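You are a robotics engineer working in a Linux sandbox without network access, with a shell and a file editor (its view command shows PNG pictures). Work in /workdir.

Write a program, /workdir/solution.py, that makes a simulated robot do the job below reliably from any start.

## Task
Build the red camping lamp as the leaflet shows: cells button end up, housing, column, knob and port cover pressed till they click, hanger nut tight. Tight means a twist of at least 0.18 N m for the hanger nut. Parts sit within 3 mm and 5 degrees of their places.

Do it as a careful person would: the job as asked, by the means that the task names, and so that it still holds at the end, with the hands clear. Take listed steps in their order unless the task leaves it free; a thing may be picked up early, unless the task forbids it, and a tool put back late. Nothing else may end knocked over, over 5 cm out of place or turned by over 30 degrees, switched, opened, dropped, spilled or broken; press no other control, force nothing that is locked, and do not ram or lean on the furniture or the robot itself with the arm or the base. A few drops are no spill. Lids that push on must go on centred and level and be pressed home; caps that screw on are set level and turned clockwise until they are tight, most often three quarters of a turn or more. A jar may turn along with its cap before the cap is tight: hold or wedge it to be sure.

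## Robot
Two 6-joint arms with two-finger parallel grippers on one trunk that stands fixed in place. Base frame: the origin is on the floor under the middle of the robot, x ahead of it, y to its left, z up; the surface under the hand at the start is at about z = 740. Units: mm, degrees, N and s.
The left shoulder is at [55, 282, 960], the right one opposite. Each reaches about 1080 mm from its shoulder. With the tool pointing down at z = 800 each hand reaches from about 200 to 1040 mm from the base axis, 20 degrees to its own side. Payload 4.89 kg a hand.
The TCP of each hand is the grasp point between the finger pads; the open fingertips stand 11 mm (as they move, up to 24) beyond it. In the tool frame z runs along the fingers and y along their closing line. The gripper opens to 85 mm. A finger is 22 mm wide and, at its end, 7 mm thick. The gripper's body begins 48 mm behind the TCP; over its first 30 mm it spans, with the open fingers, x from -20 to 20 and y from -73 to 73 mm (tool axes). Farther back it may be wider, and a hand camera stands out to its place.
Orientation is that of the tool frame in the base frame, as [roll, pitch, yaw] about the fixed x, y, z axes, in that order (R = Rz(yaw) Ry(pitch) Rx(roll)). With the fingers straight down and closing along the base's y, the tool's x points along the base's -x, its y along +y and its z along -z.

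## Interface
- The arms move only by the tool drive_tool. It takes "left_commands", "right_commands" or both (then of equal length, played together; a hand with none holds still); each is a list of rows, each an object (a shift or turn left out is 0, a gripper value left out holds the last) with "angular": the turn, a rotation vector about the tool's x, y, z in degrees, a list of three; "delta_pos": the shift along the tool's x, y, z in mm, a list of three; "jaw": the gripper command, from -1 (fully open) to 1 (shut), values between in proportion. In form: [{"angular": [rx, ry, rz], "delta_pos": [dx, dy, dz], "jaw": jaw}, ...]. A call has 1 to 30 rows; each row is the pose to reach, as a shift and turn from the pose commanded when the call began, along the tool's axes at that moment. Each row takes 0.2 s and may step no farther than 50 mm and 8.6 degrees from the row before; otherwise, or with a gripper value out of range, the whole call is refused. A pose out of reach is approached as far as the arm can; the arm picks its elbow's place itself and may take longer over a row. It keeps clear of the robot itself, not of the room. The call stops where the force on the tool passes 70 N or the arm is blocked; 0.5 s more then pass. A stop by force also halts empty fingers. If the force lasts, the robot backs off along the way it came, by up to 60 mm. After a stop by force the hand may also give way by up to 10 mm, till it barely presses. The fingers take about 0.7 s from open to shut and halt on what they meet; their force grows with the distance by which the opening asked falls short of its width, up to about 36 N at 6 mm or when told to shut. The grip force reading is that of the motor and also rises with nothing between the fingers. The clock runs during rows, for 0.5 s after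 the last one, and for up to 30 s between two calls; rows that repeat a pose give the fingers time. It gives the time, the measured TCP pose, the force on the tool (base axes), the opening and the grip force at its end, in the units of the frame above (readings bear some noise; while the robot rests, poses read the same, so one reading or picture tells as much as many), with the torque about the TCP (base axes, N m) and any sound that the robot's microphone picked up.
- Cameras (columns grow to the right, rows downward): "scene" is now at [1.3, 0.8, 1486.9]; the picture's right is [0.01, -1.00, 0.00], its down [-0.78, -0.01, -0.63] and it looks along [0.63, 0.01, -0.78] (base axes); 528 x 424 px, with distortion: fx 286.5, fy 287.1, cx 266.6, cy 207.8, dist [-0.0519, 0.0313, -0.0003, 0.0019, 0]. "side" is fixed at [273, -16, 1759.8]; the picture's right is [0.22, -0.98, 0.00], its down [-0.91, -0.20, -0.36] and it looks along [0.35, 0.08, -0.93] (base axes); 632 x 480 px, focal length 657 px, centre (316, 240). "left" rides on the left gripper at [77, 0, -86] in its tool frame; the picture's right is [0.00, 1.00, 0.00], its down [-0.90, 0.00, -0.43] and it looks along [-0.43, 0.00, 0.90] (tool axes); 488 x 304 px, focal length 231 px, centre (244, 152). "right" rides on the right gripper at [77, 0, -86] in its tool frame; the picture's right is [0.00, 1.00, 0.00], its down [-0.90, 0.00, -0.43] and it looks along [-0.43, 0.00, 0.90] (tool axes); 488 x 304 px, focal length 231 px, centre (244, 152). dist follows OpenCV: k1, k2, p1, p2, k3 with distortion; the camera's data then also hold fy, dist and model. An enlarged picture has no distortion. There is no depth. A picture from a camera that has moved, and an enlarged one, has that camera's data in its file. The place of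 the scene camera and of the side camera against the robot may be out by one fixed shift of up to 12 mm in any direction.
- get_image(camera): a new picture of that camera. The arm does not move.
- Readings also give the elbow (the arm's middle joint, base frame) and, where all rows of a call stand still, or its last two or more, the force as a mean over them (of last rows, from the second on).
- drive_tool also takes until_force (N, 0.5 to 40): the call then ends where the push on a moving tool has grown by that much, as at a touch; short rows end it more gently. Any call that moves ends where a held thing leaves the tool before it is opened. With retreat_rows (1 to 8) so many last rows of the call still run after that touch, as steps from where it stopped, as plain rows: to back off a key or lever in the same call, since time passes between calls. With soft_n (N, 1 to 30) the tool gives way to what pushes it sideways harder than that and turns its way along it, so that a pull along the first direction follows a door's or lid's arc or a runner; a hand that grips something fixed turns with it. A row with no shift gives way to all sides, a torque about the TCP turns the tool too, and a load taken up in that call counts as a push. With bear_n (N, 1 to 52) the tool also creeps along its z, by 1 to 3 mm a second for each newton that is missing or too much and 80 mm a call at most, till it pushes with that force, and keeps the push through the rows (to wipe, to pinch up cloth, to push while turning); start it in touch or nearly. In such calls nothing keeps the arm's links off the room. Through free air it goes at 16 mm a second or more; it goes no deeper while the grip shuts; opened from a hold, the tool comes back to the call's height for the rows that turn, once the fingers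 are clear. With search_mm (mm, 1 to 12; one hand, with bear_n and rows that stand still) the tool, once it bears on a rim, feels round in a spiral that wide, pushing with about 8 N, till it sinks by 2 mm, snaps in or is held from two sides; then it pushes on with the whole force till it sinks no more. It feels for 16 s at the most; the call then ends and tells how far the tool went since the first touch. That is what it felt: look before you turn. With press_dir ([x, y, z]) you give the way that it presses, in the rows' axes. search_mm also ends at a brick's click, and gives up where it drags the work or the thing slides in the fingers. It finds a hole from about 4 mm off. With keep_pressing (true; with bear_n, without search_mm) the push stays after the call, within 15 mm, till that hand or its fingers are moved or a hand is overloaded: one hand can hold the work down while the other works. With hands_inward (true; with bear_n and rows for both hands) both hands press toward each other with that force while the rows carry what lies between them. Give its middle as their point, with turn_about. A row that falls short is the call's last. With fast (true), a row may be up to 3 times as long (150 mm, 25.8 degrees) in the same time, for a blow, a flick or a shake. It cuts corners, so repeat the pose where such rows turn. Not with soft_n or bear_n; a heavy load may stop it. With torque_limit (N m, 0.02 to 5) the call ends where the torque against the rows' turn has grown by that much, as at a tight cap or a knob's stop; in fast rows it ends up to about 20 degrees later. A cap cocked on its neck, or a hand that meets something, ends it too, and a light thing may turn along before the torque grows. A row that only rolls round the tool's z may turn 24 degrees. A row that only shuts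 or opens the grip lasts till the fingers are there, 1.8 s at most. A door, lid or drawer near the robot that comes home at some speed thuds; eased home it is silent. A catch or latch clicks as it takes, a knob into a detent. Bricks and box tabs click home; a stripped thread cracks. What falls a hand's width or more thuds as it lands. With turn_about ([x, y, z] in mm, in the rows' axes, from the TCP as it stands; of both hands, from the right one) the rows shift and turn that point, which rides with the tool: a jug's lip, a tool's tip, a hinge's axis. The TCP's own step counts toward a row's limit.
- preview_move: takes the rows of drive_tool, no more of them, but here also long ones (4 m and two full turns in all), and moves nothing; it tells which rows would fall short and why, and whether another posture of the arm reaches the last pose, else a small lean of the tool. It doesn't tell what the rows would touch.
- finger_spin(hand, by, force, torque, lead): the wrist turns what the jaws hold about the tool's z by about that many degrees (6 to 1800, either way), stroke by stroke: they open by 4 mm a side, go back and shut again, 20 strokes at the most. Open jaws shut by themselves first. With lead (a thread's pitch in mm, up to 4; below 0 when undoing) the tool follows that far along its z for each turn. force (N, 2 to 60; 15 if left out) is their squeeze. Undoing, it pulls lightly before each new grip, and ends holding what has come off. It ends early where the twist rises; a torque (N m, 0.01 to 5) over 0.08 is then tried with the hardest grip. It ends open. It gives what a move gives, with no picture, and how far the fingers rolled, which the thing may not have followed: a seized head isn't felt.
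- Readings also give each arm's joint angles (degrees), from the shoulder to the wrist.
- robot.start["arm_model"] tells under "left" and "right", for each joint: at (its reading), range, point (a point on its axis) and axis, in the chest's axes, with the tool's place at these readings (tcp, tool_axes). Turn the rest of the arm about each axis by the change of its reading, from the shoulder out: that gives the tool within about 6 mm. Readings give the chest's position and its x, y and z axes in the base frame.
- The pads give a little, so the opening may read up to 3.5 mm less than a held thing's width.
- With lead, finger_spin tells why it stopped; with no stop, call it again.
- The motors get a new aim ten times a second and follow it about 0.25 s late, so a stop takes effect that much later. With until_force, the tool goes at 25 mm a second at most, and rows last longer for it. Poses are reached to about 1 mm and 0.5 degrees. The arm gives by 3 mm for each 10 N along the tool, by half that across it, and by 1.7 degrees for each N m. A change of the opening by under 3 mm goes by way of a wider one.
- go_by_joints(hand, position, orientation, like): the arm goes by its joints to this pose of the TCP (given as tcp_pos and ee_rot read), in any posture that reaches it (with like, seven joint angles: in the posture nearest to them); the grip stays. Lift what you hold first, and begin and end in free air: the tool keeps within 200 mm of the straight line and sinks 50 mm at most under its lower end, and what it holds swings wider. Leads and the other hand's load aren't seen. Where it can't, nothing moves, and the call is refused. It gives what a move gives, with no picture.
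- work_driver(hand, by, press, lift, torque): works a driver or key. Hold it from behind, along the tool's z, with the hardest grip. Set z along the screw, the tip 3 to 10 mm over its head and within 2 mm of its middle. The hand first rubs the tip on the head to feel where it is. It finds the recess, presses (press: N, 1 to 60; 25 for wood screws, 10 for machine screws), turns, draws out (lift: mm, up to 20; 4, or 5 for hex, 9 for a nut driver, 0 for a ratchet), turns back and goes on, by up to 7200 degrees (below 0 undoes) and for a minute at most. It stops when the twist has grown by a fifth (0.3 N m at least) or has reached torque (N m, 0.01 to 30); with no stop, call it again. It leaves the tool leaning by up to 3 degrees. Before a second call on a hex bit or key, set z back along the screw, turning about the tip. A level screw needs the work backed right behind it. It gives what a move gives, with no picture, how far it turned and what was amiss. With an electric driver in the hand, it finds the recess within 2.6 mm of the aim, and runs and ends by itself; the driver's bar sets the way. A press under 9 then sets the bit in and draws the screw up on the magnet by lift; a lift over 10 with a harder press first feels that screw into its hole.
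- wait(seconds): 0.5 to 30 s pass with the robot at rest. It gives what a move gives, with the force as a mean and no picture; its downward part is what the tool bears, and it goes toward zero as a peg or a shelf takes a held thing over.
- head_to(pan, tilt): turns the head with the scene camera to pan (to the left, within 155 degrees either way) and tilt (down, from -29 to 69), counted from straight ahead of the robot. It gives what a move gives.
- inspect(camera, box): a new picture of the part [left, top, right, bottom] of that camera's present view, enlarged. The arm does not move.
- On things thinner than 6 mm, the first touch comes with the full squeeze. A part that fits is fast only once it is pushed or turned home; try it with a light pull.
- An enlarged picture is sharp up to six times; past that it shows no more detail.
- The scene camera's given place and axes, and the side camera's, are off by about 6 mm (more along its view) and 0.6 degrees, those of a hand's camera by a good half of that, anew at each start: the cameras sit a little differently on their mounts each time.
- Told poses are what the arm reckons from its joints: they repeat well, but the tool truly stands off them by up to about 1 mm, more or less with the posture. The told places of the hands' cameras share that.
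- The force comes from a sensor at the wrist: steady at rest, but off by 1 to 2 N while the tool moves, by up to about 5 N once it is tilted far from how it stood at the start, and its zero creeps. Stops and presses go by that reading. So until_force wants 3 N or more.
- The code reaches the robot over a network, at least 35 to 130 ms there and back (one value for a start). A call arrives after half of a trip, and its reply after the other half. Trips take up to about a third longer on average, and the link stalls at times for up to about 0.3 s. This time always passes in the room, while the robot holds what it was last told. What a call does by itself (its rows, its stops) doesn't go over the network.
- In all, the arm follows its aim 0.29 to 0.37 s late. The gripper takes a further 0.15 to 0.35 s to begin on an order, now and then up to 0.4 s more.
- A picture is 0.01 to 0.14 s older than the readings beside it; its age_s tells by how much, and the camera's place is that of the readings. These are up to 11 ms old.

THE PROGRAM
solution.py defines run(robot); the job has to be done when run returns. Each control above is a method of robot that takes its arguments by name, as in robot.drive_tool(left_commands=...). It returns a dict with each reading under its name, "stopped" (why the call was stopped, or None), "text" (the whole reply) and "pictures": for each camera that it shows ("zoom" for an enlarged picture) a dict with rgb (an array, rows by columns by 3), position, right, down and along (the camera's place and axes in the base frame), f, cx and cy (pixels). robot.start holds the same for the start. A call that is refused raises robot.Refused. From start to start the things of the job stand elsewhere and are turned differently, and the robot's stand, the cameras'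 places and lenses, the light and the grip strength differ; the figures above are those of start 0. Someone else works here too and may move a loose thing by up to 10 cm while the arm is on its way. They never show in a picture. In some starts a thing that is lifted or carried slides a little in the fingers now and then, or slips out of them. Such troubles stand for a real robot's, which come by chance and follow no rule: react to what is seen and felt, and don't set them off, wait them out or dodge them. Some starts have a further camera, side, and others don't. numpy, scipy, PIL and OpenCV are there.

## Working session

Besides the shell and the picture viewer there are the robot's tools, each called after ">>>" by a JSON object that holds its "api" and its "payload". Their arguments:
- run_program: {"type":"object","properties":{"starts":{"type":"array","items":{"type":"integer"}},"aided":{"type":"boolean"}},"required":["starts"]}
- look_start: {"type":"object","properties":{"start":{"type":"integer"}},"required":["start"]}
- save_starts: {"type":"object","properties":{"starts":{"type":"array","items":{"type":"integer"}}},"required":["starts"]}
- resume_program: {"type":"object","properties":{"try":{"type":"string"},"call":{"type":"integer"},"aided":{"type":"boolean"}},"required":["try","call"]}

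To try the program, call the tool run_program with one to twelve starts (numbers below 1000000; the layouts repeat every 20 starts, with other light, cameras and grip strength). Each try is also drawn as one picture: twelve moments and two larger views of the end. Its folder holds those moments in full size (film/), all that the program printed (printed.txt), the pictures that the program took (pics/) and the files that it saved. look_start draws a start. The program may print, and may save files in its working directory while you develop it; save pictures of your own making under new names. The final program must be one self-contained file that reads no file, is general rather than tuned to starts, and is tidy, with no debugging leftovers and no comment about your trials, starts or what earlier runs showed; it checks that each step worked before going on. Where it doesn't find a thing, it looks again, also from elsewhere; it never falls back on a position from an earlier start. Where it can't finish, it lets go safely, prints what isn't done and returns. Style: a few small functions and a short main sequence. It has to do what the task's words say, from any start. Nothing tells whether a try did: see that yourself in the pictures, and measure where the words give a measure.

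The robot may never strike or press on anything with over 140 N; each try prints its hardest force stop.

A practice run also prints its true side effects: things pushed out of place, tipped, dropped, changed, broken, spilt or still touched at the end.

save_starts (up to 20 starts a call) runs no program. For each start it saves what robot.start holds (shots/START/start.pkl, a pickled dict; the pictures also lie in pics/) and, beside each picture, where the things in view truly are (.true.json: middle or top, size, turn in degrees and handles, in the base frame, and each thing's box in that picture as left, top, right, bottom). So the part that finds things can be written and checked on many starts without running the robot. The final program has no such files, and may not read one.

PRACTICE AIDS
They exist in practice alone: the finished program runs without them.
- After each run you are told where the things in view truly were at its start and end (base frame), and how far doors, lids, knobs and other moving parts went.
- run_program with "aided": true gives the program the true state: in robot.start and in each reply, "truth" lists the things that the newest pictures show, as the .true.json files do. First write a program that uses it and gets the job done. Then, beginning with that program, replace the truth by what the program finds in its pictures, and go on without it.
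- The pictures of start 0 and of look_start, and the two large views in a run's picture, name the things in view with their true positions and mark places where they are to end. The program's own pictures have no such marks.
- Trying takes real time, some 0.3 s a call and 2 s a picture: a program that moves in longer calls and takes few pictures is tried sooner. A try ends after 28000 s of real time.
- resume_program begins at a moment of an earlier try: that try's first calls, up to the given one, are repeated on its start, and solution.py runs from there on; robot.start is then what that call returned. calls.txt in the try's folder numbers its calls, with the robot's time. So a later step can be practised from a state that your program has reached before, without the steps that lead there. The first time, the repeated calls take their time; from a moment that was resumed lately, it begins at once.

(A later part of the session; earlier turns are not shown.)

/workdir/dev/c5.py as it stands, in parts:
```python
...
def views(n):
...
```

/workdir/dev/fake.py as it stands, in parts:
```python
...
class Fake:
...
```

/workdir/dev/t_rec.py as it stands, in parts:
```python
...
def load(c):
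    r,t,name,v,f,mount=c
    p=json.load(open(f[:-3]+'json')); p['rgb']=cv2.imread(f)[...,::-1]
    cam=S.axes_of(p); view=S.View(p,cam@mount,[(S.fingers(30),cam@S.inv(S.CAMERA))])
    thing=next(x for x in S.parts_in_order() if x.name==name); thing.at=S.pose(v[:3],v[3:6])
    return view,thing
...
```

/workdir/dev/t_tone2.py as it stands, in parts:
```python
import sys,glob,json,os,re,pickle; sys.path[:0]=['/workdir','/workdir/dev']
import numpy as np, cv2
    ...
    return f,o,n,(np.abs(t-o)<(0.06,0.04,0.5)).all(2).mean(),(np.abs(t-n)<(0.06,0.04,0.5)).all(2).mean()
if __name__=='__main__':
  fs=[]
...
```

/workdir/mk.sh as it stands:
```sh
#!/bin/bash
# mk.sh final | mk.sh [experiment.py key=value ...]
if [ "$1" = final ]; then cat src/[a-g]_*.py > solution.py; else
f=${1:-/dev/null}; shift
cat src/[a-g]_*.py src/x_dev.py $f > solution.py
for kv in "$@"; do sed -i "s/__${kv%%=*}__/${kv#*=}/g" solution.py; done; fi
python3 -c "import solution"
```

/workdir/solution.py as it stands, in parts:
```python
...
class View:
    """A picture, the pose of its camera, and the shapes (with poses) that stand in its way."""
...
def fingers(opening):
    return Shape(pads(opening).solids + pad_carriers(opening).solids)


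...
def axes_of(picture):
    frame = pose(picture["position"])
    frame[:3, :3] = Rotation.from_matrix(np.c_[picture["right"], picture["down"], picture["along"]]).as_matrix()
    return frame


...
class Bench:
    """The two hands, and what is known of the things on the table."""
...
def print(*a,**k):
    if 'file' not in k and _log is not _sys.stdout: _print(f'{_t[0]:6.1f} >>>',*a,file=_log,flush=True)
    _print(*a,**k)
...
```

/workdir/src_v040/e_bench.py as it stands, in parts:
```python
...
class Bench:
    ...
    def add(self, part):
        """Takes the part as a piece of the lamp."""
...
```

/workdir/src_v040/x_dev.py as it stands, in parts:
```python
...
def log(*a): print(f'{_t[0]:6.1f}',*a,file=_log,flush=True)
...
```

```bash
cd /workdir && cat > dev/t_cast.py <<'E'
"""t_cast.py RUN [variants]: first survey offline, with synthetic camera changes"""
import sys,glob,json,os,re,pickle,time; sys.path[:0]=['/workdir','/workdir/dev']
import solution as S, numpy as np, cv2, fake
from multiprocessing import Pool
np.set_printoptions(suppress=True,linewidth=200,precision=2)
S._DRAW=False; S.log=lambda *a:None
def pics(run):
    out=[]
    for j in sorted(glob.glob(f'/workdir/runs/{run}/pics/*_zoom.json'),key=lambda s:int(os.path.basename(s).split('_')[0])):
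        c=json.load(open(j))
        if abs(c['f']-290.5)<6 and abs(c['position'][2]-1126)<8: c['rgb']=cv2.imread(j[:-4]+'png')[...,::-1]; out.append(c)
        elif len(out): break
    return out
def change(rgb,kind):
    x=rgb/255.
    if kind=='blue': x=x*[.85,1,1.17]
    if kind=='red': x=x*[1.17,1,.85]
    if kind=='green': x=x*[.93,1.08,.93]
    if kind=='pink': x=x*[1.06,.93,1.06]
    if kind=='dark': x=x*.6
    if kind=='bright': x=x*1.4
    if kind=='sat': m=x.mean(2,keepdims=True); x=m+(x-m)*1.5
    if kind=='desat': m=x.mean(2,keepdims=True); x=m+(x-m)*.65
    if kind=='hard': x=.55*(x/.55)**1.3
    if kind=='soft': x=.55*(x/.55)**.75
    if kind=='grain': x=x+np.random.default_rng(0).normal(0,.025,x.shape)
    return (x.clip(0,1)*255).round().astype(np.uint8)
def survey(a):
    run,kind=a; b=S.Bench(fake.Fake(0)); views=[]
    for p in pics(run):
        cam=S.axes_of(p); p['rgb']=change(p['rgb'],kind)
        views.append(S.View(p,cam,[(S.fingers(85.0),cam@S.inv(S.CAMERA))]))
    b.survey(views)
    return {t.name:None if t.at is None else (t.middle,t.at[2,2],t.rating) for t in b.things},b.hands[0].limits
if __name__=='__main__':
  kinds=sys.argv[2].split(',') if len(sys.argv)>2 else []
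  for run in sys.argv[1].split(','):
    R=Pool(2).map(survey,[(run,k) for k in ['none']+kinds],1)
    print(run,' '.join(f"{n.split()[-1][:5]}{'None' if v is None else f'{v[0][:2].round().astype(int)}{v[2]:.2f}'}" for n,v in R[0][0].items()),R[0][1].round())
    for k,(r,l) in zip(kinds,R[1:]):
        bad=[(n,None if v is None else (v[0][:2].round(),round(v[2],2))) for n,v in r.items() if R[0][0][n] is not None and (v is None or np.linalg.norm(v[0][:2]-R[0][0][n][0][:2])>10)]
        print('   ',k,bad,'minrating',round(min(v[2] for v in r.values() if v),2),'limits',(l-R[0][1]).round())
E
time python3 dev/t_cast.py 041_start309 blue,red,green,pink,dark,bright,sat,desat,hard,soft,grain
```

```text
041_start309 leafl[886  60]0.92 base[573  31]0.97 stand[602 247]1.06 colum[ 608 -121]0.78 diffu[ 631 -455]0.92 housi[444 187]0.98 cell[651 273]0.66 cell[680 160]0.63 hood[ 713 -272]1.02 board[787 349]0.88 nut[ 845 -293]0.90 ring[ 544 -335]1.01 knob[681  81]0.72 cone[ 408 -109]0.67 cover[751 -20]0.75 stand[ 607 -121]0.82 [ 578. 1490. 1040. 1469.]
    blue [] minrating 0.62 limits [0. 0. 0. 0.]
    red [] minrating 0.63 limits [0. 0. 0. 0.]
    green [] minrating 0.62 limits [0. 0. 0. 0.]
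    pink [] minrating 0.62 limits [0. 0. 0. 0.]
    dark [] minrating 0.62 limits [0. 0. 0. 0.]
    bright [('second cell', (array([680., 160.]), np.float64(0.61))), ('first cell', (array([651., 272.]), np.float64(0.65)))] minrating 0.54 limits [0. 0. 0. 0.]
    sat [] minrating 0.39 limits [ -0. -17.  -1.   0.]
    desat [('second cell', (array([680., 159.]), np.float64(0.6))), ('first cell', (array([651., 273.]), np.float64(0.53)))] minrating 0.3 limits [0. 0. 0. 0.]
    hard [] minrating 0.58 limits [  0. -12.  -1.   0.]
    soft [('second cell', (array([680., 159.]), np.float64(0.62))), ('first cell', (array([651., 273.]), np.float64(0.6)))] minrating 0.58 limits [1. 0. 0. 0.]
    grain [] minrating 0.62 limits [ -4. -30.  -9.   0.]
real	2m30.972s
user	4m44.064s
sys	0m0.903s
```

```bash
cd /workdir && (python3 dev/t_cast.py 041_start300,041_start303,041_start305,041_start307 blue,red,dark,bright,sat,desat,soft > /tmp/cast.txt 2>&1 &) ; grep -l "missed the cone" runs/*/printed.txt; grep -l "missed the" runs/*/printed.txt | while read f; do echo $f $(grep "missed the" $f | sort | uniq -c); done; head -5 runs/041_start303/calls.txt | cut -c1-300
```

```text
runs/037_start154/printed.txt
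runs/041_start303/printed.txt
runs/041_start304/printed.txt
runs/041_start307/printed.txt
runs/018_start41/printed.txt 1 raise Failed(f"the fingers missed the {part.name}") 1 <run_path>.Failed: the fingers missed the nut
runs/020_start60/printed.txt 1 Mishap: the fingers missed the port cover.
runs/023_start64/printed.txt 1 Mishap: the fingers missed the port cover.
runs/028_start31/printed.txt 1 Mishap: the fingers missed the port cover.
runs/030_start24/printed.txt 2 Mishap: the fingers missed the column. 1 Mishap: the fingers missed the nut.
runs/032_start204/printed.txt 1 Mishap: the fingers missed the column.
runs/032_start207/printed.txt 1 Mishap: the fingers missed the column.
runs/034_start207/printed.txt 3 Mishap: the fingers missed the column.
runs/035_start91/printed.txt 1 Mishap: the fingers missed the port cover.
runs/036_start148/printed.txt 1 Mishap: the fingers missed the ring.
runs/037_start154/printed.txt 1 Mishap: the fingers missed the cone.
runs/039_start181/printed.txt 1 Mishap: the fingers missed the nut.
runs/041_start303/printed.txt 1 Mishap: the fingers missed the cone.
runs/041_start304/printed.txt 1 Mishap: the fingers missed the cone.
runs/041_start307/printed.txt 1 Mishap: the fingers missed the cone.
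1 3.1 s drive_tool
2 3.1 s inspect
3 3.7 s inspect
4 6.2 s drive_tool
5 6.2 s inspect
```

```bash
cd /workdir && grep -n -B12 -A25 "missed the cone" runs/037_start154/log.txt | cut -c1-260 | grep -v "^.*survey" | head -70; grep -n -B8 -A14 "missed the nut" runs/039_start181/log.txt | cut -c1-260
```

```text
134- 311.5    fit check_lamp change [-0.01 -0.    0.05] [-0.  0.  0.] share 0.79 388
135- 315.3   lined up ring gap 99.3 err [0.32 0.15] hold [-0.35 -0.01 25.9 ] [  68.7 -166.1   -0.3] lamp [714.52  39.93 740.96] [  -0.    -0.  -124.5]
136- 320.0       r move {'until_force': 4} [724.7  55.1 878.7] err [ 0.1  0.4 -0.1] roll 1 F [0.3 0.1 0.2] Mz 0.02 w 35.6 
137- 320.0   pressed ring gap 25.6
138- 320.0    fit check_lamp change [ 0.03  0.01 -0.09] [ 0. -0.  0.] share 0.78 250
139- 321.7       r set_opening {} [724.7  55.  878.7]  roll 1 F [ 0.4 -0.2  0.3] Mz 0.03 w 44.8 
140- 323.7    fit mount change [-0.23 -0.06 -0.02] [-0.1  0.1  0.2] share 0.86 191
141- 323.7   plan cone right None w 41.9 d 6.0 lean 0 cost 0.2 at [ 546. -190.  750.]
142- 327.4    recognise cone [ 545.06 -188.52  740.34] [-0.  0. -0.] off [-1.   1.8  0.3] 0.84 350
143- 332.1       r move {'until_force': 4} [ 544.9 -188.3  763.9] err [-0.2  0.2 -0.2] roll -4 F [0.7 0.1 0.3] Mz 0.01 w 51.6 
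144- 333.7       r set_opening {} [ 544.8 -188.2  764. ]  roll -4 F [0.6 0.1 0.6] Mz 0.01 w 0.0 
145- 335.2       r set_opening {} [ 544.7 -188.2  764. ]  roll -4 F [ 0.7  0.4 -0.1] Mz -0.01 w 51.6 
146: 335.2 >>> Mishap: the fingers missed the cone.
147- 338.8       r move {} [ 397.8 -429.4  999.1] err [-2.2  0.6 -0.9] roll -25 F [ 0.9  0.4 -0.6] Mz 0.0 w 51.6 
149- 383.6       l move {} [ 713.3   41.2 1031.6] err [-1.5 -0.9 -1. ] roll 25 F [ 0.3  0.3 -0.4] Mz -0.01 w 85.2 
150- 383.6    recognise base [715.09  41.79 740.19] [  -0.     0.  -124.1] off [ 0.3 -0.3 -0.6] 0.76 548
151- 383.6   plan cone right None w 42.0 d 6.0 lean 0 cost 0.1 at [ 483. -259.  750.]
152- 393.4    recognise cone [ 487.3  -257.34  740.35] [-0.  0.  0.] off [3.9 1.2 0.4] 0.85 358
153- 398.1       r move {'until_force': 4} [ 487.1 -256.8  763.9] err [-0.2  0.5 -0.2] roll 4 F [ 0.4 -0.1  0.2] Mz 0.01 w 51.2 
154- 399.5       r set_opening {} [ 487.  -256.8  763.9]  roll 4 F [ 0.2 -0.2  0.2] Mz 0.01 w 41.2 
155- 405.1    fit check_hold change [-0.38  0.4   0.47] [ 0.  -0.1  0.1] share 0.93 480
156- 405.1    fit check_hold change [-0.42  0.38  0.51] [ 0.  -0.1  0.8] share 0.94 485
157- 405.1    fit check_lamp change [-0.1  -0.03  0.66] [-0. -0. -0.] share 0.82 478
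158- 408.9   lined up cone gap 87.2 err [0.04 0.06] hold [-0.13 -0.02 23.08] [-68.8 166.2  -0. ] lamp [714.56  40.02 740.99] [  -0.     0.  -124.5]
159- 413.5       r move {'until_force': 4} [725.   54.7 878.4] err [ 0.3 -0.2 -0.4] roll 1 F [ 0.5  0.2 -0.1] Mz 0.01 w 41.2 
160- 413.5   pressed cone gap 16.1
161- 413.5    fit check_lamp change [ 0.04  0.03 -0.28] [-0. -0.  0.] share 0.75 245
162- 415.0       r set_opening {} [725.   54.7 878.4]  roll 1 F [ 0.5  0.1 -0.2] Mz 0.01 w 50.0 
163- 416.8    fit mount change [-0.56 -0.55  0.55] [-0.1  0.2 -0.4] share 0.98 465
164- 416.8   plan diffuser right None w 51.9 d 22.0 lean 0 cost -1.1 at [ 837. -350.  777.]
165- 420.8    recognise diffuser [ 836.37 -349.33  741.06] [-0.  0. -0.] off [-0.3  0.2  1.1] 0.99 347
166- 425.5       r move {'until_force': 4} [ 836.8 -349.3  812.8] err [ 0.4  0.  -0.4] roll -5 F [0.7 0.1 0.3] Mz 0.01 w 61.2 
167- 427.6       r set_opening {} [ 836.8 -349.2  813. ]  roll -5 F [0.2 0.1 0. ] Mz 0.01 w 51.2 
168- 433.4       r move {} [ 726.8   55.1 1021.3] err [ 1.3 -0.1  1.5] roll 1 F [ 0.9 -0.8 -0.2] Mz 0.01 w 51.2 
169- 433.4    fit check_hold change [0.27 0.31 0.06] [-0. -0.  0.] share 0.93 306
170- 433.4    fit check_hold change [0.3  0.35 0.03] [-0.  -0.   0.3] share 0.92 299
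171- 433.4    fit check_lamp change [-0.03 -0.01  0.24] [ 0. -0. -0.] share 0.84 543
184- 425.9       r set_opening {} [683.2  -6.1 922.7]  roll -4 F [ 0.1 -0.3  0.3] Mz 0.0 w 67.5 
185- 427.2       r move {} [683.1  -6.  955.7] err [-0.1  0.1 -4.1] roll -4 F [ 0.7 -0.5 -0.6] Mz -0.03 w 67.5 
186- 427.2    fit mount change [ 0.23  0.49 -0.68] [ 0.   0.1 -0.7] share 0.86 410
187- 427.2   plan nut right None w 27.1 d 24.4 lean 0 cost -0.5 at [ 721. -194.  759.]
188- 431.0    recognise nut [ 721.8  -193.53  740.21] [ 0.  0. 97.] off [0.6 0.4 0.2] 0.84 250
189- 444.1       r move {'until_force': 4} [ 722.  -193.3  766.4] err [ 0.2  0.2 -0.1] roll -14 F [-0.3 -0.2  0.2] Mz 0.0 w 36.8 
190- 445.6       r set_opening {} [ 722.  -193.3  766.3]  roll -14 F [-0.1 -0.1  0. ] Mz 0.0 w 0.0 
191- 447.1       r set_opening {} [ 722.  -193.3  766.3]  roll -14 F [ 0.  -0.2  0.1] Mz -0.01 w 36.8 
192: 447.1 >>> Mishap: the fingers missed the nut.
193- 453.5       l move {} [ 469.9  383.3 1039.2] err [-0.1 -1.7 -0.8] roll 14 F [ 0.1  0.  -0.6] Mz -0.03 w 85.2 
194- 472.4       r move {} [ 619.9 -384.8 1041.5] err [-0.1  0.2  1.5] roll -10 F [ 0.3 -0.3 -0.1] Mz -0.01 w 85.2 
195- 481.4   survey leafl[960 -28] base[682 -24] stand[654 196] nut[ 756 -258] stand[ 550 -160]
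196- 489.6    recognise base [682.07 -24.14 740.29] [ -0.    0.  -92.7] off [-0.1  0.2 -1. ] 0.82 574
197- 489.6   plan nut right None w 27.1 d 24.4 lean 0 cost -0.7 at [ 756. -258.  759.]
198- 501.7       r move {} [ 757.5 -257.2  853.2] err [ 1.5  0.9 -0.1] roll 5 F [ 0.2 -0.2 -0.2] Mz 0.01 w 36.5 
199- 501.7    recognise nut [ 756.93 -257.93  740.16] [ 0.   0.  96.3] off [0.9 0.2 0.2] 0.83 249
200- 514.0       r move {'until_force': 4} [ 757.2 -258.2  765.9] err [ 0.3 -0.3 -0.6] roll 11 F [0.5 0.1 0.3] Mz 0.01 w 36.5 
201- 515.3       r set_opening {} [ 757.2 -258.2  765.9]  roll 11 F [ 0.4 -0.3  0.5] Mz 0.01 w 27.5 
202- 525.4    fit check_hold change [-0.45  0.14  0.06] [-0.   0.2 -0.2] share 0.84 236
203- 525.4    fit check_hold change [-0.49  0.13  0.04] [-0.1  0.2 -0.3] share 0.84 235
204- 525.4    fit check_lamp change [0.08 0.03 0.45] [ 0. -0. -0.] share 0.83 589
205- 529.1   lined up nut gap 6.6 err [-0.35  0.09] hold [-0.11 -0.   25.68] [142.6 109.7   0.2] lamp [682.69 -23.87 740.95] [  0.   -0.  -92.6]
206- 530.4       r move {'until_force': 4} [683.2  -5.9 945.2] err [ 0.  -0.1  7.8] roll -169 F [-0.1  0.1  1. ] Mz -0.01 w 27.5 stopped in row 4 (right hand): the force on the tool changed by as much as was asked; the commanded pose now lies on the row's line
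```

>>> {"api": "save_starts", "payload": {"starts": [400,401,402,403,404,405,406,407,408,409,410,411,412,413,414,415,416,417,418,419]}}

```text
shots/400: start.pkl, pics/000_scene.true.json, pics/000_right.true.json, pics/000_left.true.json, pics/000_side.true.json
shots/401: start.pkl, pics/000_scene.true.json, pics/000_right.true.json, pics/000_left.true.json, pics/000_side.true.json
shots/402: start.pkl, pics/000_scene.true.json, pics/000_right.true.json, pics/000_left.true.json, pics/000_side.true.json
shots/403: start.pkl, pics/000_scene.true.json, pics/000_right.true.json, pics/000_left.true.json, pics/000_side.true.json
shots/404: start.pkl, pics/000_scene.true.json, pics/000_right.true.json, pics/000_left.true.json, pics/000_side.true.json
shots/405: start.pkl, pics/000_scene.true.json, pics/000_right.true.json, pics/000_left.true.json, pics/000_side.true.json
shots/406: start.pkl, pics/000_scene.true.json, pics/000_right.true.json, pics/000_left.true.json, pics/000_side.true.json
shots/407: start.pkl, pics/000_scene.true.json, pics/000_right.true.json, pics/000_left.true.json, pics/000_side.true.json
shots/408: start.pkl, pics/000_scene.true.json, pics/000_right.true.json, pics/000_left.true.json, pics/000_side.true.json
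shots/409: start.pkl, pics/000_scene.true.json, pics/000_right.true.json, pics/000_left.true.json, pics/000_side.true.json
shots/410: start.pkl, pics/000_scene.true.json, pics/000_right.true.json, pics/000_left.true.json, pics/000_side.true.json
shots/411: start.pkl, pics/000_scene.true.json, pics/000_right.true.json, pics/000_left.true.json, pics/000_side.true.json
shots/412: start.pkl, pics/000_scene.true.json, pics/000_right.true.json, pics/000_left.true.json, pics/000_side.true.json
shots/413: start.pkl, pics/000_scene.true.json, pics/000_right.true.json, pics/000_left.true.json, pics/000_side.true.json
shots/414: start.pkl, pics/000_scene.true.json, pics/000_right.true.json, pics/000_left.true.json, pics/000_side.true.json
shots/415: start.pkl, pics/000_scene.true.json, pics/000_right.true.json, pics/000_left.true.json, pics/000_side.true.json
shots/416: start.pkl, pics/000_scene.true.json, pics/000_right.true.json, pics/000_left.true.json, pics/000_side.true.json
shots/417: start.pkl, pics/000_scene.true.json, pics/000_right.true.json, pics/000_left.true.json, pics/000_side.true.json
shots/418: start.pkl, pics/000_scene.true.json, pics/000_right.true.json, pics/000_left.true.json, pics/000_side.true.json
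shots/419: start.pkl, pics/000_scene.true.json, pics/000_right.true.json, pics/000_left.true.json, pics/000_side.true.json
```

```bash
cd /workdir && cat /tmp/cast.txt; cat > dev/t_cams.py <<'E'
import sys,glob,json,os,re; sys.path[:0]=['/workdir','/workdir/dev']
import numpy as np, cv2
np.set_printoptions(suppress=True,linewidth=200,precision=2)
seen={}; ran=set()
for d in sorted(glob.glob('shots/*')):
    for cam in ('left','right'):
        f=glob.glob(f'{d}/pics/*{cam}.png')
        if f: seen[(int(os.path.basename(d)),cam)]=f[0]
for d in sorted(glob.glob('runs/*_start*')):
    n=int(d.split('start')[1].split('_')[0])
    if int(os.path.basename(d)[:3])>=35: ran.add(n)
    for cam in ('left','right'):
        f=glob.glob(f'{d}/pics/000_{cam}.png')
        if f: seen.setdefault((n,cam),f[0])
rows=[]
for k,f in sorted(seen.items()):
    rgb=cv2.imread(f)[...,::-1].astype(np.float32); s=cv2.GaussianBlur(rgb,(0,0),.8)
    r,g,b=np.log(s+4).transpose(2,0,1); t=np.dstack([b-r,g-(r+b)/2,g])
    lit=t[g>=np.median(g)-.5]; u=np.median(lit[lit[:,0]>=np.percentile(lit[:,0],75)],0); u=np.median(lit[(np.abs(lit-u)<(.1,.05,.6)).all(1)],0)
    tab=cv2.erode((np.abs(t-u)<(.06,.04,.5)).all(2).astype(np.uint8),np.ones((9,9)))>0
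    noise=np.std((rgb-cv2.GaussianBlur(rgb,(0,0),2))[tab])
    G=rgb[...,1]; g1=np.hypot(cv2.Sobel(G,5,1,0),cv2.Sobel(G,5,0,1)); G2=cv2.GaussianBlur(G,(0,0),2); g2=np.hypot(cv2.Sobel(G2,5,1,0),cv2.Sobel(G2,5,0,1))
    sharp=np.percentile(g1[170:],99.3)/np.percentile(g2[170:],99.3)
    black=np.median(G[270:300,20:70])
    rows.append((*k,*u,noise,sharp,black))
A=np.array([r[2:] for r in rows]); print(len(A)); print(np.percentile(A,[0,1,5,25,50,75,95,99,100],axis=0))
for j,n in enumerate('blue green bright noise sharp black'.split()):
    o=A[:,j].argsort()
    for part in (o[:5],o[::-1][:5]): print(n,' '.join(f"{rows[i][0]}{rows[i][1][0]}{'*' if rows[i][0] in ran else ''}:{A[i,j]:.2f}" for i in part))
E
python3 dev/t_cams.py
```

```text
041_start300 leafl[899  68]0.98 base[643   2]1.03 stand[610 246]1.07 colum[ 579 -134]0.57 diffu[ 662 -252]0.89 housi[590 416]1.05 cell[819 393]0.75 cell[718 276]0.68 hood[ 704 -381]1.06 board[706 179]0.77 nut[ 857 -185]0.79 ring[521  63]0.84 knob[668 279]0.81 cone[ 800 -285]0.75 cover[701 126]0.83 stand[ 578 -134]0.75 [ 569. 1479. 1037. 1473.]
    blue [] minrating 0.57 limits [0. 0. 0. 0.]
    red [] minrating 0.58 limits [0. 0. 0. 0.]
    dark [] minrating 0.58 limits [0. 0. 0. 0.]
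    bright [] minrating 0.57 limits [0. 0. 0. 0.]
    sat [] minrating 0.21 limits [ -1. -10.  -0.  -7.]
    desat [] minrating 0.55 limits [0. 0. 0. 0.]
    soft [] minrating 0.62 limits [1. 7. 0. 0.]
041_start303 leafl[950 -60]0.96 base[532 -23]0.97 stand[659 149]1.09 colum[ 598 -130]0.71 diffu[ 668 -245]0.96 housi[542 299]1.00 cell[709 -41]0.64 cell[701   9]0.69 hood[ 693 -402]1.06 board[768 -22]0.67 nut[ 575 -295]0.89 ring[ 769 -254]0.87 knob[795  59]0.74 cone[ 689 -497]0.72 cover[ 777 -165]0.67 stand[ 597 -131]0.84 [ 668. 1571. 1080. 1450.]
    blue [('second cell', (array([700.,   9.]), np.float64(0.68))), ('first cell', (array([709., -41.]), np.float64(0.64)))] minrating 0.64 limits [0. 0. 0. 0.]
    red [] minrating 0.63 limits [0. 0. 0. 0.]
    dark [('second cell', (array([700.,  10.]), np.float64(0.68))), ('first cell', (array([709., -41.]), np.float64(0.63)))] minrating 0.63 limits [1. 0. 0. 0.]
    bright [] minrating 0.63 limits [0. 0. 0. 0.]
    sat [('second cell', (array([701.,   9.]), np.float64(0.72))), ('first cell', (array([709., -40.]), np.float64(0.66)))] minrating 0.22 limits [ 0. -7. -0.  0.]
    desat [('second cell', (array([700.,  10.]), np.float64(0.61))), ('first cell', (array([709., -41.]), np.float64(0.57)))] minrating 0.41 limits [0. 0. 3. 0.]
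    soft [('second cell', (array([701.,   9.]), np.float64(0.64))), ('first cell', (array([709., -40.]), np.float64(0.6)))] minrating 0.6 limits [2. 0. 0. 2.]
041_start305 leafl[906 -22]1.00 base[ 564 -230]1.04 stand[605 248]1.07 colum[597  10]0.62 diffu[ 650 -446]0.94 housi[478 388]1.01 cell[672 151]0.70 cell[579 359]0.64 hood[ 568 -116]0.96 board[762  -3]0.77 nut[ 583 -397]0.99 ring[679 -50]0.82 knob[677  45]0.67 cone[471  51]0.64 cover[ 674 -129]0.80 stand[597  11]0.72 [ 564. 1481. 1038. 1473.]
    blue [] minrating 0.62 limits [0. 0. 0. 0.]
    red [] minrating 0.63 limits [0. 0. 0. 0.]
    dark [] minrating 0.63 limits [0. 0. 0. 0.]
    bright [('column', (array([ 655., -423.]), np.float64(0.34)))] minrating 0.34 limits [0. 0. 0. 0.]
    sat [] minrating 0.25 limits [0. 0. 0. 0.]
    desat [] minrating 0.47 limits [0. 0. 0. 0.]
    soft [] minrating 0.59 limits [0. 0. 0. 0.]
041_start307 leafl[892 -48]1.02 base[582 -47]1.10 stand[605 142]1.08 colum[ 636 -234]0.69 diffu[ 456 -468]0.82 housi[769 247]1.05 cell[ 639 -132]0.81 cell[637 351]0.74 hood[ 797 -349]1.09 board[735 -44]0.83 nut[ 666 -306]1.01 ring[ 682 -531]1.06 knob[ 556 -190]0.80 cone[ 439 -370]0.55 cover[678 -72]0.93 stand[ 636 -234]0.85 [ 678. 1527. 1036. 1408.]
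    blue [] minrating 0.55 limits [0. 0. 0. 0.]
    red [] minrating 0.56 limits [0. 0. 0. 0.]
    dark [] minrating 0.56 limits [0. 0. 0. 0.]
    bright [] minrating 0.55 limits [0. 0. 0. 0.]
    sat [] minrating 0.28 limits [-1.  0. -1.  0.]
    desat [] minrating 0.53 limits [0. 0. 0. 0.]
    soft [] minrating 0.52 limits [ 0. 10.  0.  3.]
328
[[  0.09  -0.04   4.54   0.74   1.78   7.  ]
 [  0.11  -0.     4.7    0.75   1.84  11.27]
 [  0.14   0.01   4.77   0.81   1.91  13.  ]
 [  0.18   0.02   4.88   0.99   2.13  17.  ]
 [  0.2    0.02   4.93   1.26   2.33  20.  ]
 [  0.23   0.03   4.98   1.74   2.56  23.  ]
 [  0.27   0.04   5.07   2.29   2.88  29.  ]
 [  0.34   0.05   5.14   2.47   3.03  71.14]
 [  0.51   0.07   5.22   2.62   3.21 145.  ]]
blue 16r:0.09 100r:0.10 1l:0.10 107l:0.10 121l:0.11
blue 309l*:0.51 137l:0.38 409r:0.36 114r:0.34 121r:0.34
green 132r:-0.04 91l*:-0.00 3l:-0.00 305l*:-0.00 1l:0.00
green 309l*:0.07 117r:0.05 409r:0.05 121r:0.05 120r:0.05
bright 104r:4.54 120r:4.69 412l:4.69 4r:4.70 138l:4.71
bright 86r*:5.22 206l:5.18 156r*:5.16 27r:5.15 418r:5.13
noise 219l:0.74 18l:0.75 100r:0.75 100l:0.75 12l:0.75
noise 157r*:2.62 109r:2.50 406r:2.49 91l*:2.47 48r:2.46
sharp 65r:1.78 174r*:1.79 7r:1.81 77r:1.84 24l:1.84
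sharp 412l:3.21 131l:3.09 137l:3.06 141l*:3.04 193r*:3.01
black 104r:7.00 181l*:11.00 182r*:11.00 138l:11.00 194l*:12.00
black 107r:145.00 130r:133.00 102r:117.00 64l:76.00 114l:58.00
```

```bash
cd /workdir && ./mk.sh && cp -r src src_v042
```

```text
(no output)
```

>>> {"api": "run_program", "payload": {"starts": [309,104,137,132,409,412,100,138]}}

```text
start 309: the program ran to its end; ended at 712 s after 378 calls; force stops 0; side effects: none; picture: runs/043_start309/film.png
truly, at the start (base frame, mm): lamp base middle [575.0, 32.0, 758.0], turned -142.0 degrees; green cell middle [656.0, 270.0, 773.0], turned -10.0 degrees; green cell middle [682.0, 159.0, 773.0], turned -94.0 degrees; circuit board middle [793.0, 346.0, 744.0], turned -109.0 degrees; cooling ring middle [544.0, -329.0, 746.0], turned -146.0 degrees; reflector cone middle [412.0, -108.0, 749.0], turned 87.0 degrees; white diffuser middle [627.0, -449.0, 777.0], turned 71.0 degrees; red hood middle [712.0, -268.0, 746.0], turned -176.0 degrees; red housing middle [448.0, 186.0, 772.0], turned -49.0 degrees; yellow knob middle [682.0, 80.0, 748.0], turned 115.0 degrees; port cover middle [751.0, -20.0, 748.0], turned 176.0 degrees; light column middle [607.0, -118.0, 799.0], turned -119.0 degrees; hanger nut middle [844.0, -287.0, 759.0], turned -77.0 degrees; cell stand middle [605.0, 245.0, 751.0], turned -90.0 degrees; column stand middle [607.0, -118.0, 748.0], turned -119.0 degrees
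truly, at the end (base frame, mm): lamp base middle [577.0, 37.0, 758.0], turned -146.0 degrees; green cell middle [606.0, 48.0, 779.0], turned -36.0 degrees; green cell middle [585.0, 34.0, 779.0], turned -60.0 degrees; circuit board middle [583.0, 60.0, 778.0], turned 34.0 degrees; cooling ring middle [592.0, 46.0, 832.0], turned -117.0 degrees; reflector cone middle [592.0, 46.0, 848.0], turned 93.0 degrees; white diffuser middle [592.0, 46.0, 863.0], turned 135.0 degrees; red hood middle [592.0, 46.0, 907.0], turned -156.0 degrees; red housing middle [592.0, 47.0, 799.0], turned -89.0 degrees; yellow knob middle [532.0, 31.0, 774.0], turned 119.0 degrees; port cover middle [555.0, -2.0, 768.0], turned -146.0 degrees; light column middle [592.0, 47.0, 870.0], turned -114.0 degrees; hanger nut middle [592.0, 47.0, 932.0], turned 0.0 degrees; cell stand middle [605.0, 245.0, 751.0], turned -90.0 degrees
The lamp is built.

start 104: the program ran to its end; ended at 831 s after 428 calls; force stops 0; side effects: none; picture: runs/043_start104/film.png
truly, at the start (base frame, mm): lamp base middle [651.0, -8.0, 758.0], turned -85.0 degrees; green cell middle [665.0, 170.0, 773.0], turned 95.0 degrees; green cell middle [767.0, 76.0, 773.0], turned 27.0 degrees; circuit board middle [482.0, 269.0, 744.0], turned 122.0 degrees; cooling ring middle [591.0, -498.0, 746.0], turned 155.0 degrees; reflector cone middle [697.0, -386.0, 749.0], turned 10.0 degrees; white diffuser middle [564.0, -224.0, 777.0], turned 56.0 degrees; red hood middle [688.0, -285.0, 746.0], turned 143.0 degrees; red housing middle [678.0, 266.0, 772.0], turned 5.0 degrees; yellow knob middle [572.0, -63.0, 748.0], turned -147.0 degrees; port cover middle [505.0, 27.0, 748.0], turned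 6.0 degrees; light column middle [474.0, -81.0, 799.0], turned -97.0 degrees; hanger nut middle [465.0, -405.0, 759.0], turned -9.0 degrees; cell stand middle [605.0, 195.0, 751.0], turned -90.0 degrees; column stand middle [474.0, -81.0, 748.0], turned -97.0 degrees; leaflet middle [908.0, 0.0, 873.0], turned -87.0 degrees
truly, at the end (base frame, mm): lamp base middle [653.0, -6.0, 758.0], turned -86.0 degrees; green cell middle [658.0, 25.0, 779.0], turned 83.0 degrees; green cell middle [660.0, 0.0, 779.0], turned -45.0 degrees; circuit board middle [636.0, 11.0, 778.0], turned 94.0 degrees; cooling ring middle [652.0, 11.0, 832.0], turned -139.0 degrees; reflector cone middle [652.0, 11.0, 848.0], turned 123.0 degrees; white diffuser middle [652.0, 11.0, 863.0], turned 75.0 degrees; red hood middle [652.0, 12.0, 907.0], turned 161.0 degrees; red housing middle [652.0, 12.0, 799.0], turned 24.0 degrees; yellow knob middle [636.0, -47.0, 774.0], turned -158.0 degrees; port cover middle [675.0, -45.0, 768.0], turned -86.0 degrees; light column middle [652.0, 12.0, 870.0], turned -108.0 degrees; hanger nut middle [652.0, 12.0, 932.0], turned 150.0 degrees; cell stand middle [605.0, 195.0, 751.0], turned -90.0 degrees; column stand middle [474.0, -81.0, 748.0], turned -97.0 degrees
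Mishap: the fingers missed the port cover.
The lamp is built.

start 137: the program ran to its end; ended at 727 s after 373 calls; force stops 0; side effects: none; picture: runs/043_start137/film.png
truly, at the start (base frame, mm): lamp base middle [525.0, -21.0, 758.0], turned -53.0 degrees; green cell middle [543.0, 370.0, 773.0], turned -170.0 degrees; green cell middle [573.0, 111.0, 773.0], turned 41.0 degrees; circuit board middle [508.0, 108.0, 744.0], turned -12.0 degrees; cooling ring middle [749.0, -431.0, 746.0], turned 37.0 degrees; reflector cone middle [518.0, -292.0, 749.0], turned 137.0 degrees; white diffuser middle [572.0, -386.0, 777.0], turned 174.0 degrees; red hood middle [702.0, -26.0, 746.0], turned 45.0 degrees; red housing middle [744.0, 270.0, 772.0], turned 134.0 degrees; yellow knob middle [681.0, 99.0, 748.0], turned -172.0 degrees; port cover middle [710.0, 59.0, 748.0], turned 167.0 degrees; light column middle [581.0, -147.0, 799.0], turned -98.0 degrees; hanger nut middle [644.0, -255.0, 759.0], turned 154.0 degrees; cell stand middle [655.0, 245.0, 751.0], turned -90.0 degrees; column stand middle [581.0, -147.0, 748.0], turned -98.0 degrees; leaflet middle [940.0, 61.0, 873.0], turned -93.0 degrees
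truly, at the end (base frame, mm): lamp base middle [526.0, -19.0, 758.0], turned -54.0 degrees; green cell middle [514.0, 9.0, 779.0], turned 150.0 degrees; green cell middle [529.0, -11.0, 779.0], turned 3.0 degrees; circuit board middle [503.0, -14.0, 778.0], turned 126.0 degrees; cooling ring middle [516.0, -5.0, 832.0], turned 68.0 degrees; reflector cone middle [516.0, -6.0, 848.0], turned 155.0 degrees; white diffuser middle [516.0, -5.0, 863.0], turned -150.0 degrees; red hood middle [515.0, -6.0, 907.0], turned 51.0 degrees; red housing middle [515.0, -5.0, 799.0], turned 81.0 degrees; yellow knob middle [533.0, -64.0, 774.0], turned 119.0 degrees; port cover middle [566.0, -40.0, 768.0], turned 126.0 degrees; light column middle [515.0, -5.0, 870.0], turned -77.0 degrees; hanger nut middle [515.0, -5.0, 932.0], turned -40.0 degrees; cell stand middle [655.0, 245.0, 751.0], turned -90.0 degrees; column stand middle [581.0, -147.0, 748.0], turned -98.0 degrees
The lamp is built.

start 132: the program ran to its end; ended at 799 s after 397 calls; force stops 0; side effects: none; picture: runs/043_start132/film.png
truly, at the start (base frame, mm): lamp base middle [546.0, -98.0, 758.0], turned -45.0 degrees; green cell middle [692.0, 79.0, 773.0], turned 101.0 degrees; green cell middle [531.0, 34.0, 773.0], turned -120.0 degrees; circuit board middle [696.0, 141.0, 744.0], turned -135.0 degrees; cooling ring middle [454.0, -235.0, 746.0], turned -144.0 degrees; reflector cone middle [689.0, -158.0, 749.0], turned -163.0 degrees; white diffuser middle [581.0, -441.0, 777.0], turned -13.0 degrees; red hood middle [678.0, -354.0, 746.0], turned -46.0 degrees; red housing middle [752.0, 252.0, 772.0], turned -158.0 degrees; yellow knob middle [654.0, -92.0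, 748.0], turned 176.0 degrees; port cover middle [660.0, 28.0, 748.0], turned 175.0 degrees; light column middle [594.0, -256.0, 799.0], turned -120.0 degrees; hanger nut middle [710.0, -494.0, 759.0], turned -112.0 degrees; cell stand middle [605.0, 145.0, 751.0], turned -90.0 degrees; leaflet middle [847.0, -70.0, 873.0], turned -91.0 degrees; column stand middle [594.0, -256.0, 748.0], turned -120.0 degrees
truly, at the end (base frame, mm): lamp base middle [548.0, -97.0, 758.0], turned -47.0 degrees; green cell middle [550.0, -89.0, 779.0], turned 77.0 degrees; green cell middle [532.0, -70.0, 779.0], turned -122.0 degrees; circuit board middle [526.0, -93.0, 778.0], turned 133.0 degrees; cooling ring middle [537.0, -84.0, 832.0], turned -126.0 degrees; reflector cone middle [536.0, -84.0, 848.0], turned -165.0 degrees; white diffuser middle [536.0, -84.0, 863.0], turned 32.0 degrees; red hood middle [536.0, -84.0, 907.0], turned -18.0 degrees; red housing middle [536.0, -84.0, 799.0], turned 170.0 degrees; yellow knob middle [561.0, -140.0, 774.0], turned -127.0 degrees; port cover middle [590.0, -112.0, 768.0], turned 134.0 degrees; light column middle [536.0, -84.0, 870.0], turned -106.0 degrees; hanger nut middle [536.0, -84.0, 932.0], turned 58.0 degrees; column stand middle [594.0, -256.0, 748.0], turned -120.0 degrees; cell stand middle [605.0, 145.0, 751.0], turned -90.0 degrees
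Mishap: the fingers missed the cone.
The lamp is built.

start 409: the program ran to its end; ended at 930 s after 468 calls; force stops 0; side effects: none; picture: runs/043_start409/film.png
truly, at the start (base frame, mm): lamp base middle [575.0, 32.0, 758.0], turned -142.0 degrees; green cell middle [656.0, 270.0, 773.0], turned -10.0 degrees; green cell middle [682.0, 159.0, 773.0], turned -94.0 degrees; circuit board middle [793.0, 346.0, 744.0], turned -109.0 degrees; cooling ring middle [544.0, -329.0, 746.0], turned -146.0 degrees; reflector cone middle [411.0, -108.0, 749.0], turned 87.0 degrees; white diffuser middle [627.0, -449.0, 777.0], turned 71.0 degrees; red hood middle [712.0, -268.0, 746.0], turned -176.0 degrees; red housing middle [448.0, 185.0, 772.0], turned -49.0 degrees; yellow knob middle [682.0, 80.0, 748.0], turned 115.0 degrees; port cover middle [751.0, -20.0, 748.0], turned 176.0 degrees; light column middle [607.0, -118.0, 799.0], turned -119.0 degrees; hanger nut middle [844.0, -288.0, 759.0], turned -77.0 degrees; cell stand middle [605.0, 245.0, 751.0], turned -90.0 degrees; column stand middle [607.0, -118.0, 748.0], turned -119.0 degrees; leaflet middle [890.0, 65.0, 873.0], turned -94.0 degrees
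truly, at the end (base frame, mm): lamp base middle [579.0, 36.0, 758.0], turned -145.0 degrees; green cell middle [608.0, 47.0, 779.0], turned -36.0 degrees; green cell middle [587.0, 33.0, 779.0], turned -44.0 degrees; circuit board middle [585.0, 57.0, 778.0], turned 35.0 degrees; cooling ring middle [593.0, 46.0, 832.0], turned -98.0 degrees; reflector cone middle [593.0, 45.0, 848.0], turned 98.0 degrees; white diffuser middle [593.0, 45.0, 863.0], turned 167.0 degrees; red hood middle [593.0, 45.0, 907.0], turned -142.0 degrees; red housing middle [593.0, 46.0, 799.0], turned -89.0 degrees; yellow knob middle [534.0, 29.0, 774.0], turned 119.0 degrees; port cover middle [557.0, -4.0, 768.0], turned -145.0 degrees; light column middle [593.0, 46.0, 870.0], turned -105.0 degrees; hanger nut middle [593.0, 46.0, 932.0], turned 170.0 degrees; cell stand middle [605.0, 245.0, 751.0], turned -90.0 degrees
Mishap: the diffuser didn't go home.
Mishap: the nut slipped out.
The lamp is built.

start 412: the program ran to its end; ended at 664 s after 359 calls; force stops 0; side effects: none; picture: runs/043_start412/film.png
truly, at the start (base frame, mm): lamp base middle [546.0, -98.0, 758.0], turned -45.0 degrees; green cell middle [692.0, 79.0, 773.0], turned 101.0 degrees; green cell middle [531.0, 34.0, 773.0], turned -120.0 degrees; circuit board middle [696.0, 141.0, 744.0], turned -135.0 degrees; cooling ring middle [454.0, -235.0, 746.0], turned -144.0 degrees; reflector cone middle [689.0, -158.0, 749.0], turned -163.0 degrees; white diffuser middle [581.0, -441.0, 777.0], turned -13.0 degrees; red hood middle [678.0, -354.0, 746.0], turned -46.0 degrees; red housing middle [752.0, 252.0, 772.0], turned -158.0 degrees; yellow knob middle [654.0, -92.0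, 748.0], turned 176.0 degrees; port cover middle [660.0, 28.0, 748.0], turned 175.0 degrees; light column middle [594.0, -256.0, 799.0], turned -120.0 degrees; hanger nut middle [710.0, -494.0, 759.0], turned -112.0 degrees; cell stand middle [605.0, 145.0, 751.0], turned -90.0 degrees; leaflet middle [847.0, -70.0, 873.0], turned -91.0 degrees; column stand middle [594.0, -256.0, 748.0], turned -120.0 degrees
truly, at the end (base frame, mm): lamp base middle [549.0, -97.0, 758.0], turned -45.0 degrees; green cell middle [550.0, -89.0, 779.0], turned 72.0 degrees; green cell middle [533.0, -71.0, 779.0], turned -120.0 degrees; circuit board middle [526.0, -95.0, 778.0], turned 135.0 degrees; cooling ring middle [536.0, -84.0, 832.0], turned -125.0 degrees; reflector cone middle [537.0, -86.0, 848.0], turned -147.0 degrees; white diffuser middle [536.0, -85.0, 863.0], turned 33.0 degrees; red hood middle [536.0, -85.0, 907.0], turned -15.0 degrees; red housing middle [536.0, -85.0, 799.0], turned 157.0 degrees; yellow knob middle [563.0, -140.0, 774.0], turned -139.0 degrees; port cover middle [592.0, -111.0, 768.0], turned 135.0 degrees; light column middle [536.0, -85.0, 870.0], turned -105.0 degrees; hanger nut middle [536.0, -85.0, 932.0], turned 90.0 degrees; column stand middle [594.0, -256.0, 748.0], turned -120.0 degrees; cell stand middle [605.0, 145.0, 751.0], turned -90.0 degrees
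The lamp is built.

start 100: the program ran to its end; ended at 789 s after 416 calls; force stops 0; side effects: none; picture: runs/043_start100/film.png
truly, at the start (base frame, mm): lamp base middle [639.0, 1.0, 758.0], turned -152.0 degrees; green cell middle [812.0, 394.0, 773.0], turned -39.0 degrees; green cell middle [711.0, 277.0, 773.0], turned 140.0 degrees; circuit board middle [700.0, 179.0, 744.0], turned -91.0 degrees; cooling ring middle [517.0, 62.0, 746.0], turned 0.0 degrees; reflector cone middle [797.0, -286.0, 749.0], turned -136.0 degrees; white diffuser middle [662.0, -252.0, 777.0], turned -47.0 degrees; red hood middle [704.0, -381.0, 746.0], turned 93.0 degrees; red housing middle [585.0, 418.0, 772.0], turned -70.0 degrees; yellow knob middle [661.0, 279.0, 748.0], turned 146.0 degrees; port cover middle [696.0, 125.0, 748.0], turned 131.0 degrees; light column middle [574.0, -135.0, 799.0], turned -80.0 degrees; hanger nut middle [855.0, -185.0, 759.0], turned 112.0 degrees; cell stand middle [605.0, 245.0, 751.0], turned -90.0 degrees; column stand middle [574.0, -135.0, 748.0], turned -80.0 degrees; leaflet middle [896.0, 69.0, 873.0], turned -94.0 degrees
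truly, at the end (base frame, mm): lamp base middle [645.0, 0.0, 758.0], turned -145.0 degrees; green cell middle [654.0, -3.0, 779.0], turned -21.0 degrees; green cell middle [674.0, 11.0, 779.0], turned 130.0 degrees; circuit board middle [652.0, 22.0, 778.0], turned 35.0 degrees; cooling ring middle [659.0, 10.0, 832.0], turned 23.0 degrees; reflector cone middle [660.0, 9.0, 848.0], turned -131.0 degrees; white diffuser middle [660.0, 10.0, 863.0], turned -12.0 degrees; red hood middle [660.0, 9.0, 907.0], turned 128.0 degrees; red housing middle [660.0, 10.0, 799.0], turned -46.0 degrees; yellow knob middle [601.0, -7.0, 774.0], turned 137.0 degrees; port cover middle [623.0, -40.0, 768.0], turned -146.0 degrees; light column middle [660.0, 10.0, 870.0], turned -60.0 degrees; hanger nut middle [660.0, 10.0, 932.0], turned -151.0 degrees; cell stand middle [605.0, 245.0, 751.0], turned -90.0 degrees; column stand middle [574.0, -135.0, 748.0], turned -80.0 degrees
Mishap: the cone slipped out.
The lamp is built.

start 138: the program ran to its end; ended at 817 s after 416 calls; force stops 0; side effects: none; picture: runs/043_start138/film.png
truly, at the start (base frame, mm): lamp base middle [805.0, -127.0, 758.0], turned -178.0 degrees; green cell middle [551.0, 315.0, 773.0], turned -9.0 degrees; green cell middle [853.0, 100.0, 773.0], turned -13.0 degrees; circuit board middle [782.0, 232.0, 744.0], turned -18.0 degrees; cooling ring middle [766.0, -282.0, 746.0], turned -88.0 degrees; reflector cone middle [617.0, -194.0, 749.0], turned 107.0 degrees; white diffuser middle [700.0, 3.0, 777.0], turned -60.0 degrees; red hood middle [794.0, 41.0, 746.0], turned -7.0 degrees; red housing middle [538.0, 386.0, 772.0], turned -56.0 degrees; yellow knob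 middle [775.0, 407.0, 748.0], turned 129.0 degrees; port cover middle [830.0, 212.0, 748.0], turned -174.0 degrees; light column middle [591.0, -27.0, 799.0], turned -129.0 degrees; hanger nut middle [528.0, -144.0, 759.0], turned -51.0 degrees; cell stand middle [705.0, 245.0, 751.0], turned -90.0 degrees; column stand middle [591.0, -27.0, 748.0], turned -129.0 degrees
truly, at the end (base frame, mm): lamp base middle [807.0, -128.0, 758.0], turned -176.0 degrees; green cell middle [838.0, -133.0, 779.0], turned -61.0 degrees; green cell middle [813.0, -135.0, 779.0], turned -52.0 degrees; circuit board middle [825.0, -114.0, 778.0], turned 4.0 degrees; cooling ring middle [825.0, -128.0, 832.0], turned -74.0 degrees; reflector cone middle [825.0, -128.0, 848.0], turned 112.0 degrees; white diffuser middle [826.0, -128.0, 863.0], turned -71.0 degrees; red hood middle [825.0, -128.0, 907.0], turned -19.0 degrees; red housing middle [825.0, -127.0, 799.0], turned -143.0 degrees; yellow knob middle [766.0, -111.0, 774.0], turned 73.0 degrees; port cover middle [769.0, -151.0, 768.0], turned -177.0 degrees; light column middle [825.0, -127.0, 870.0], turned -140.0 degrees; hanger nut middle [825.0, -127.0, 932.0], turned 77.0 degrees; cell stand middle [705.0, 245.0, 751.0], turned -90.0 degrees
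Mishap: the fingers missed the nut.
The lamp is built.
```

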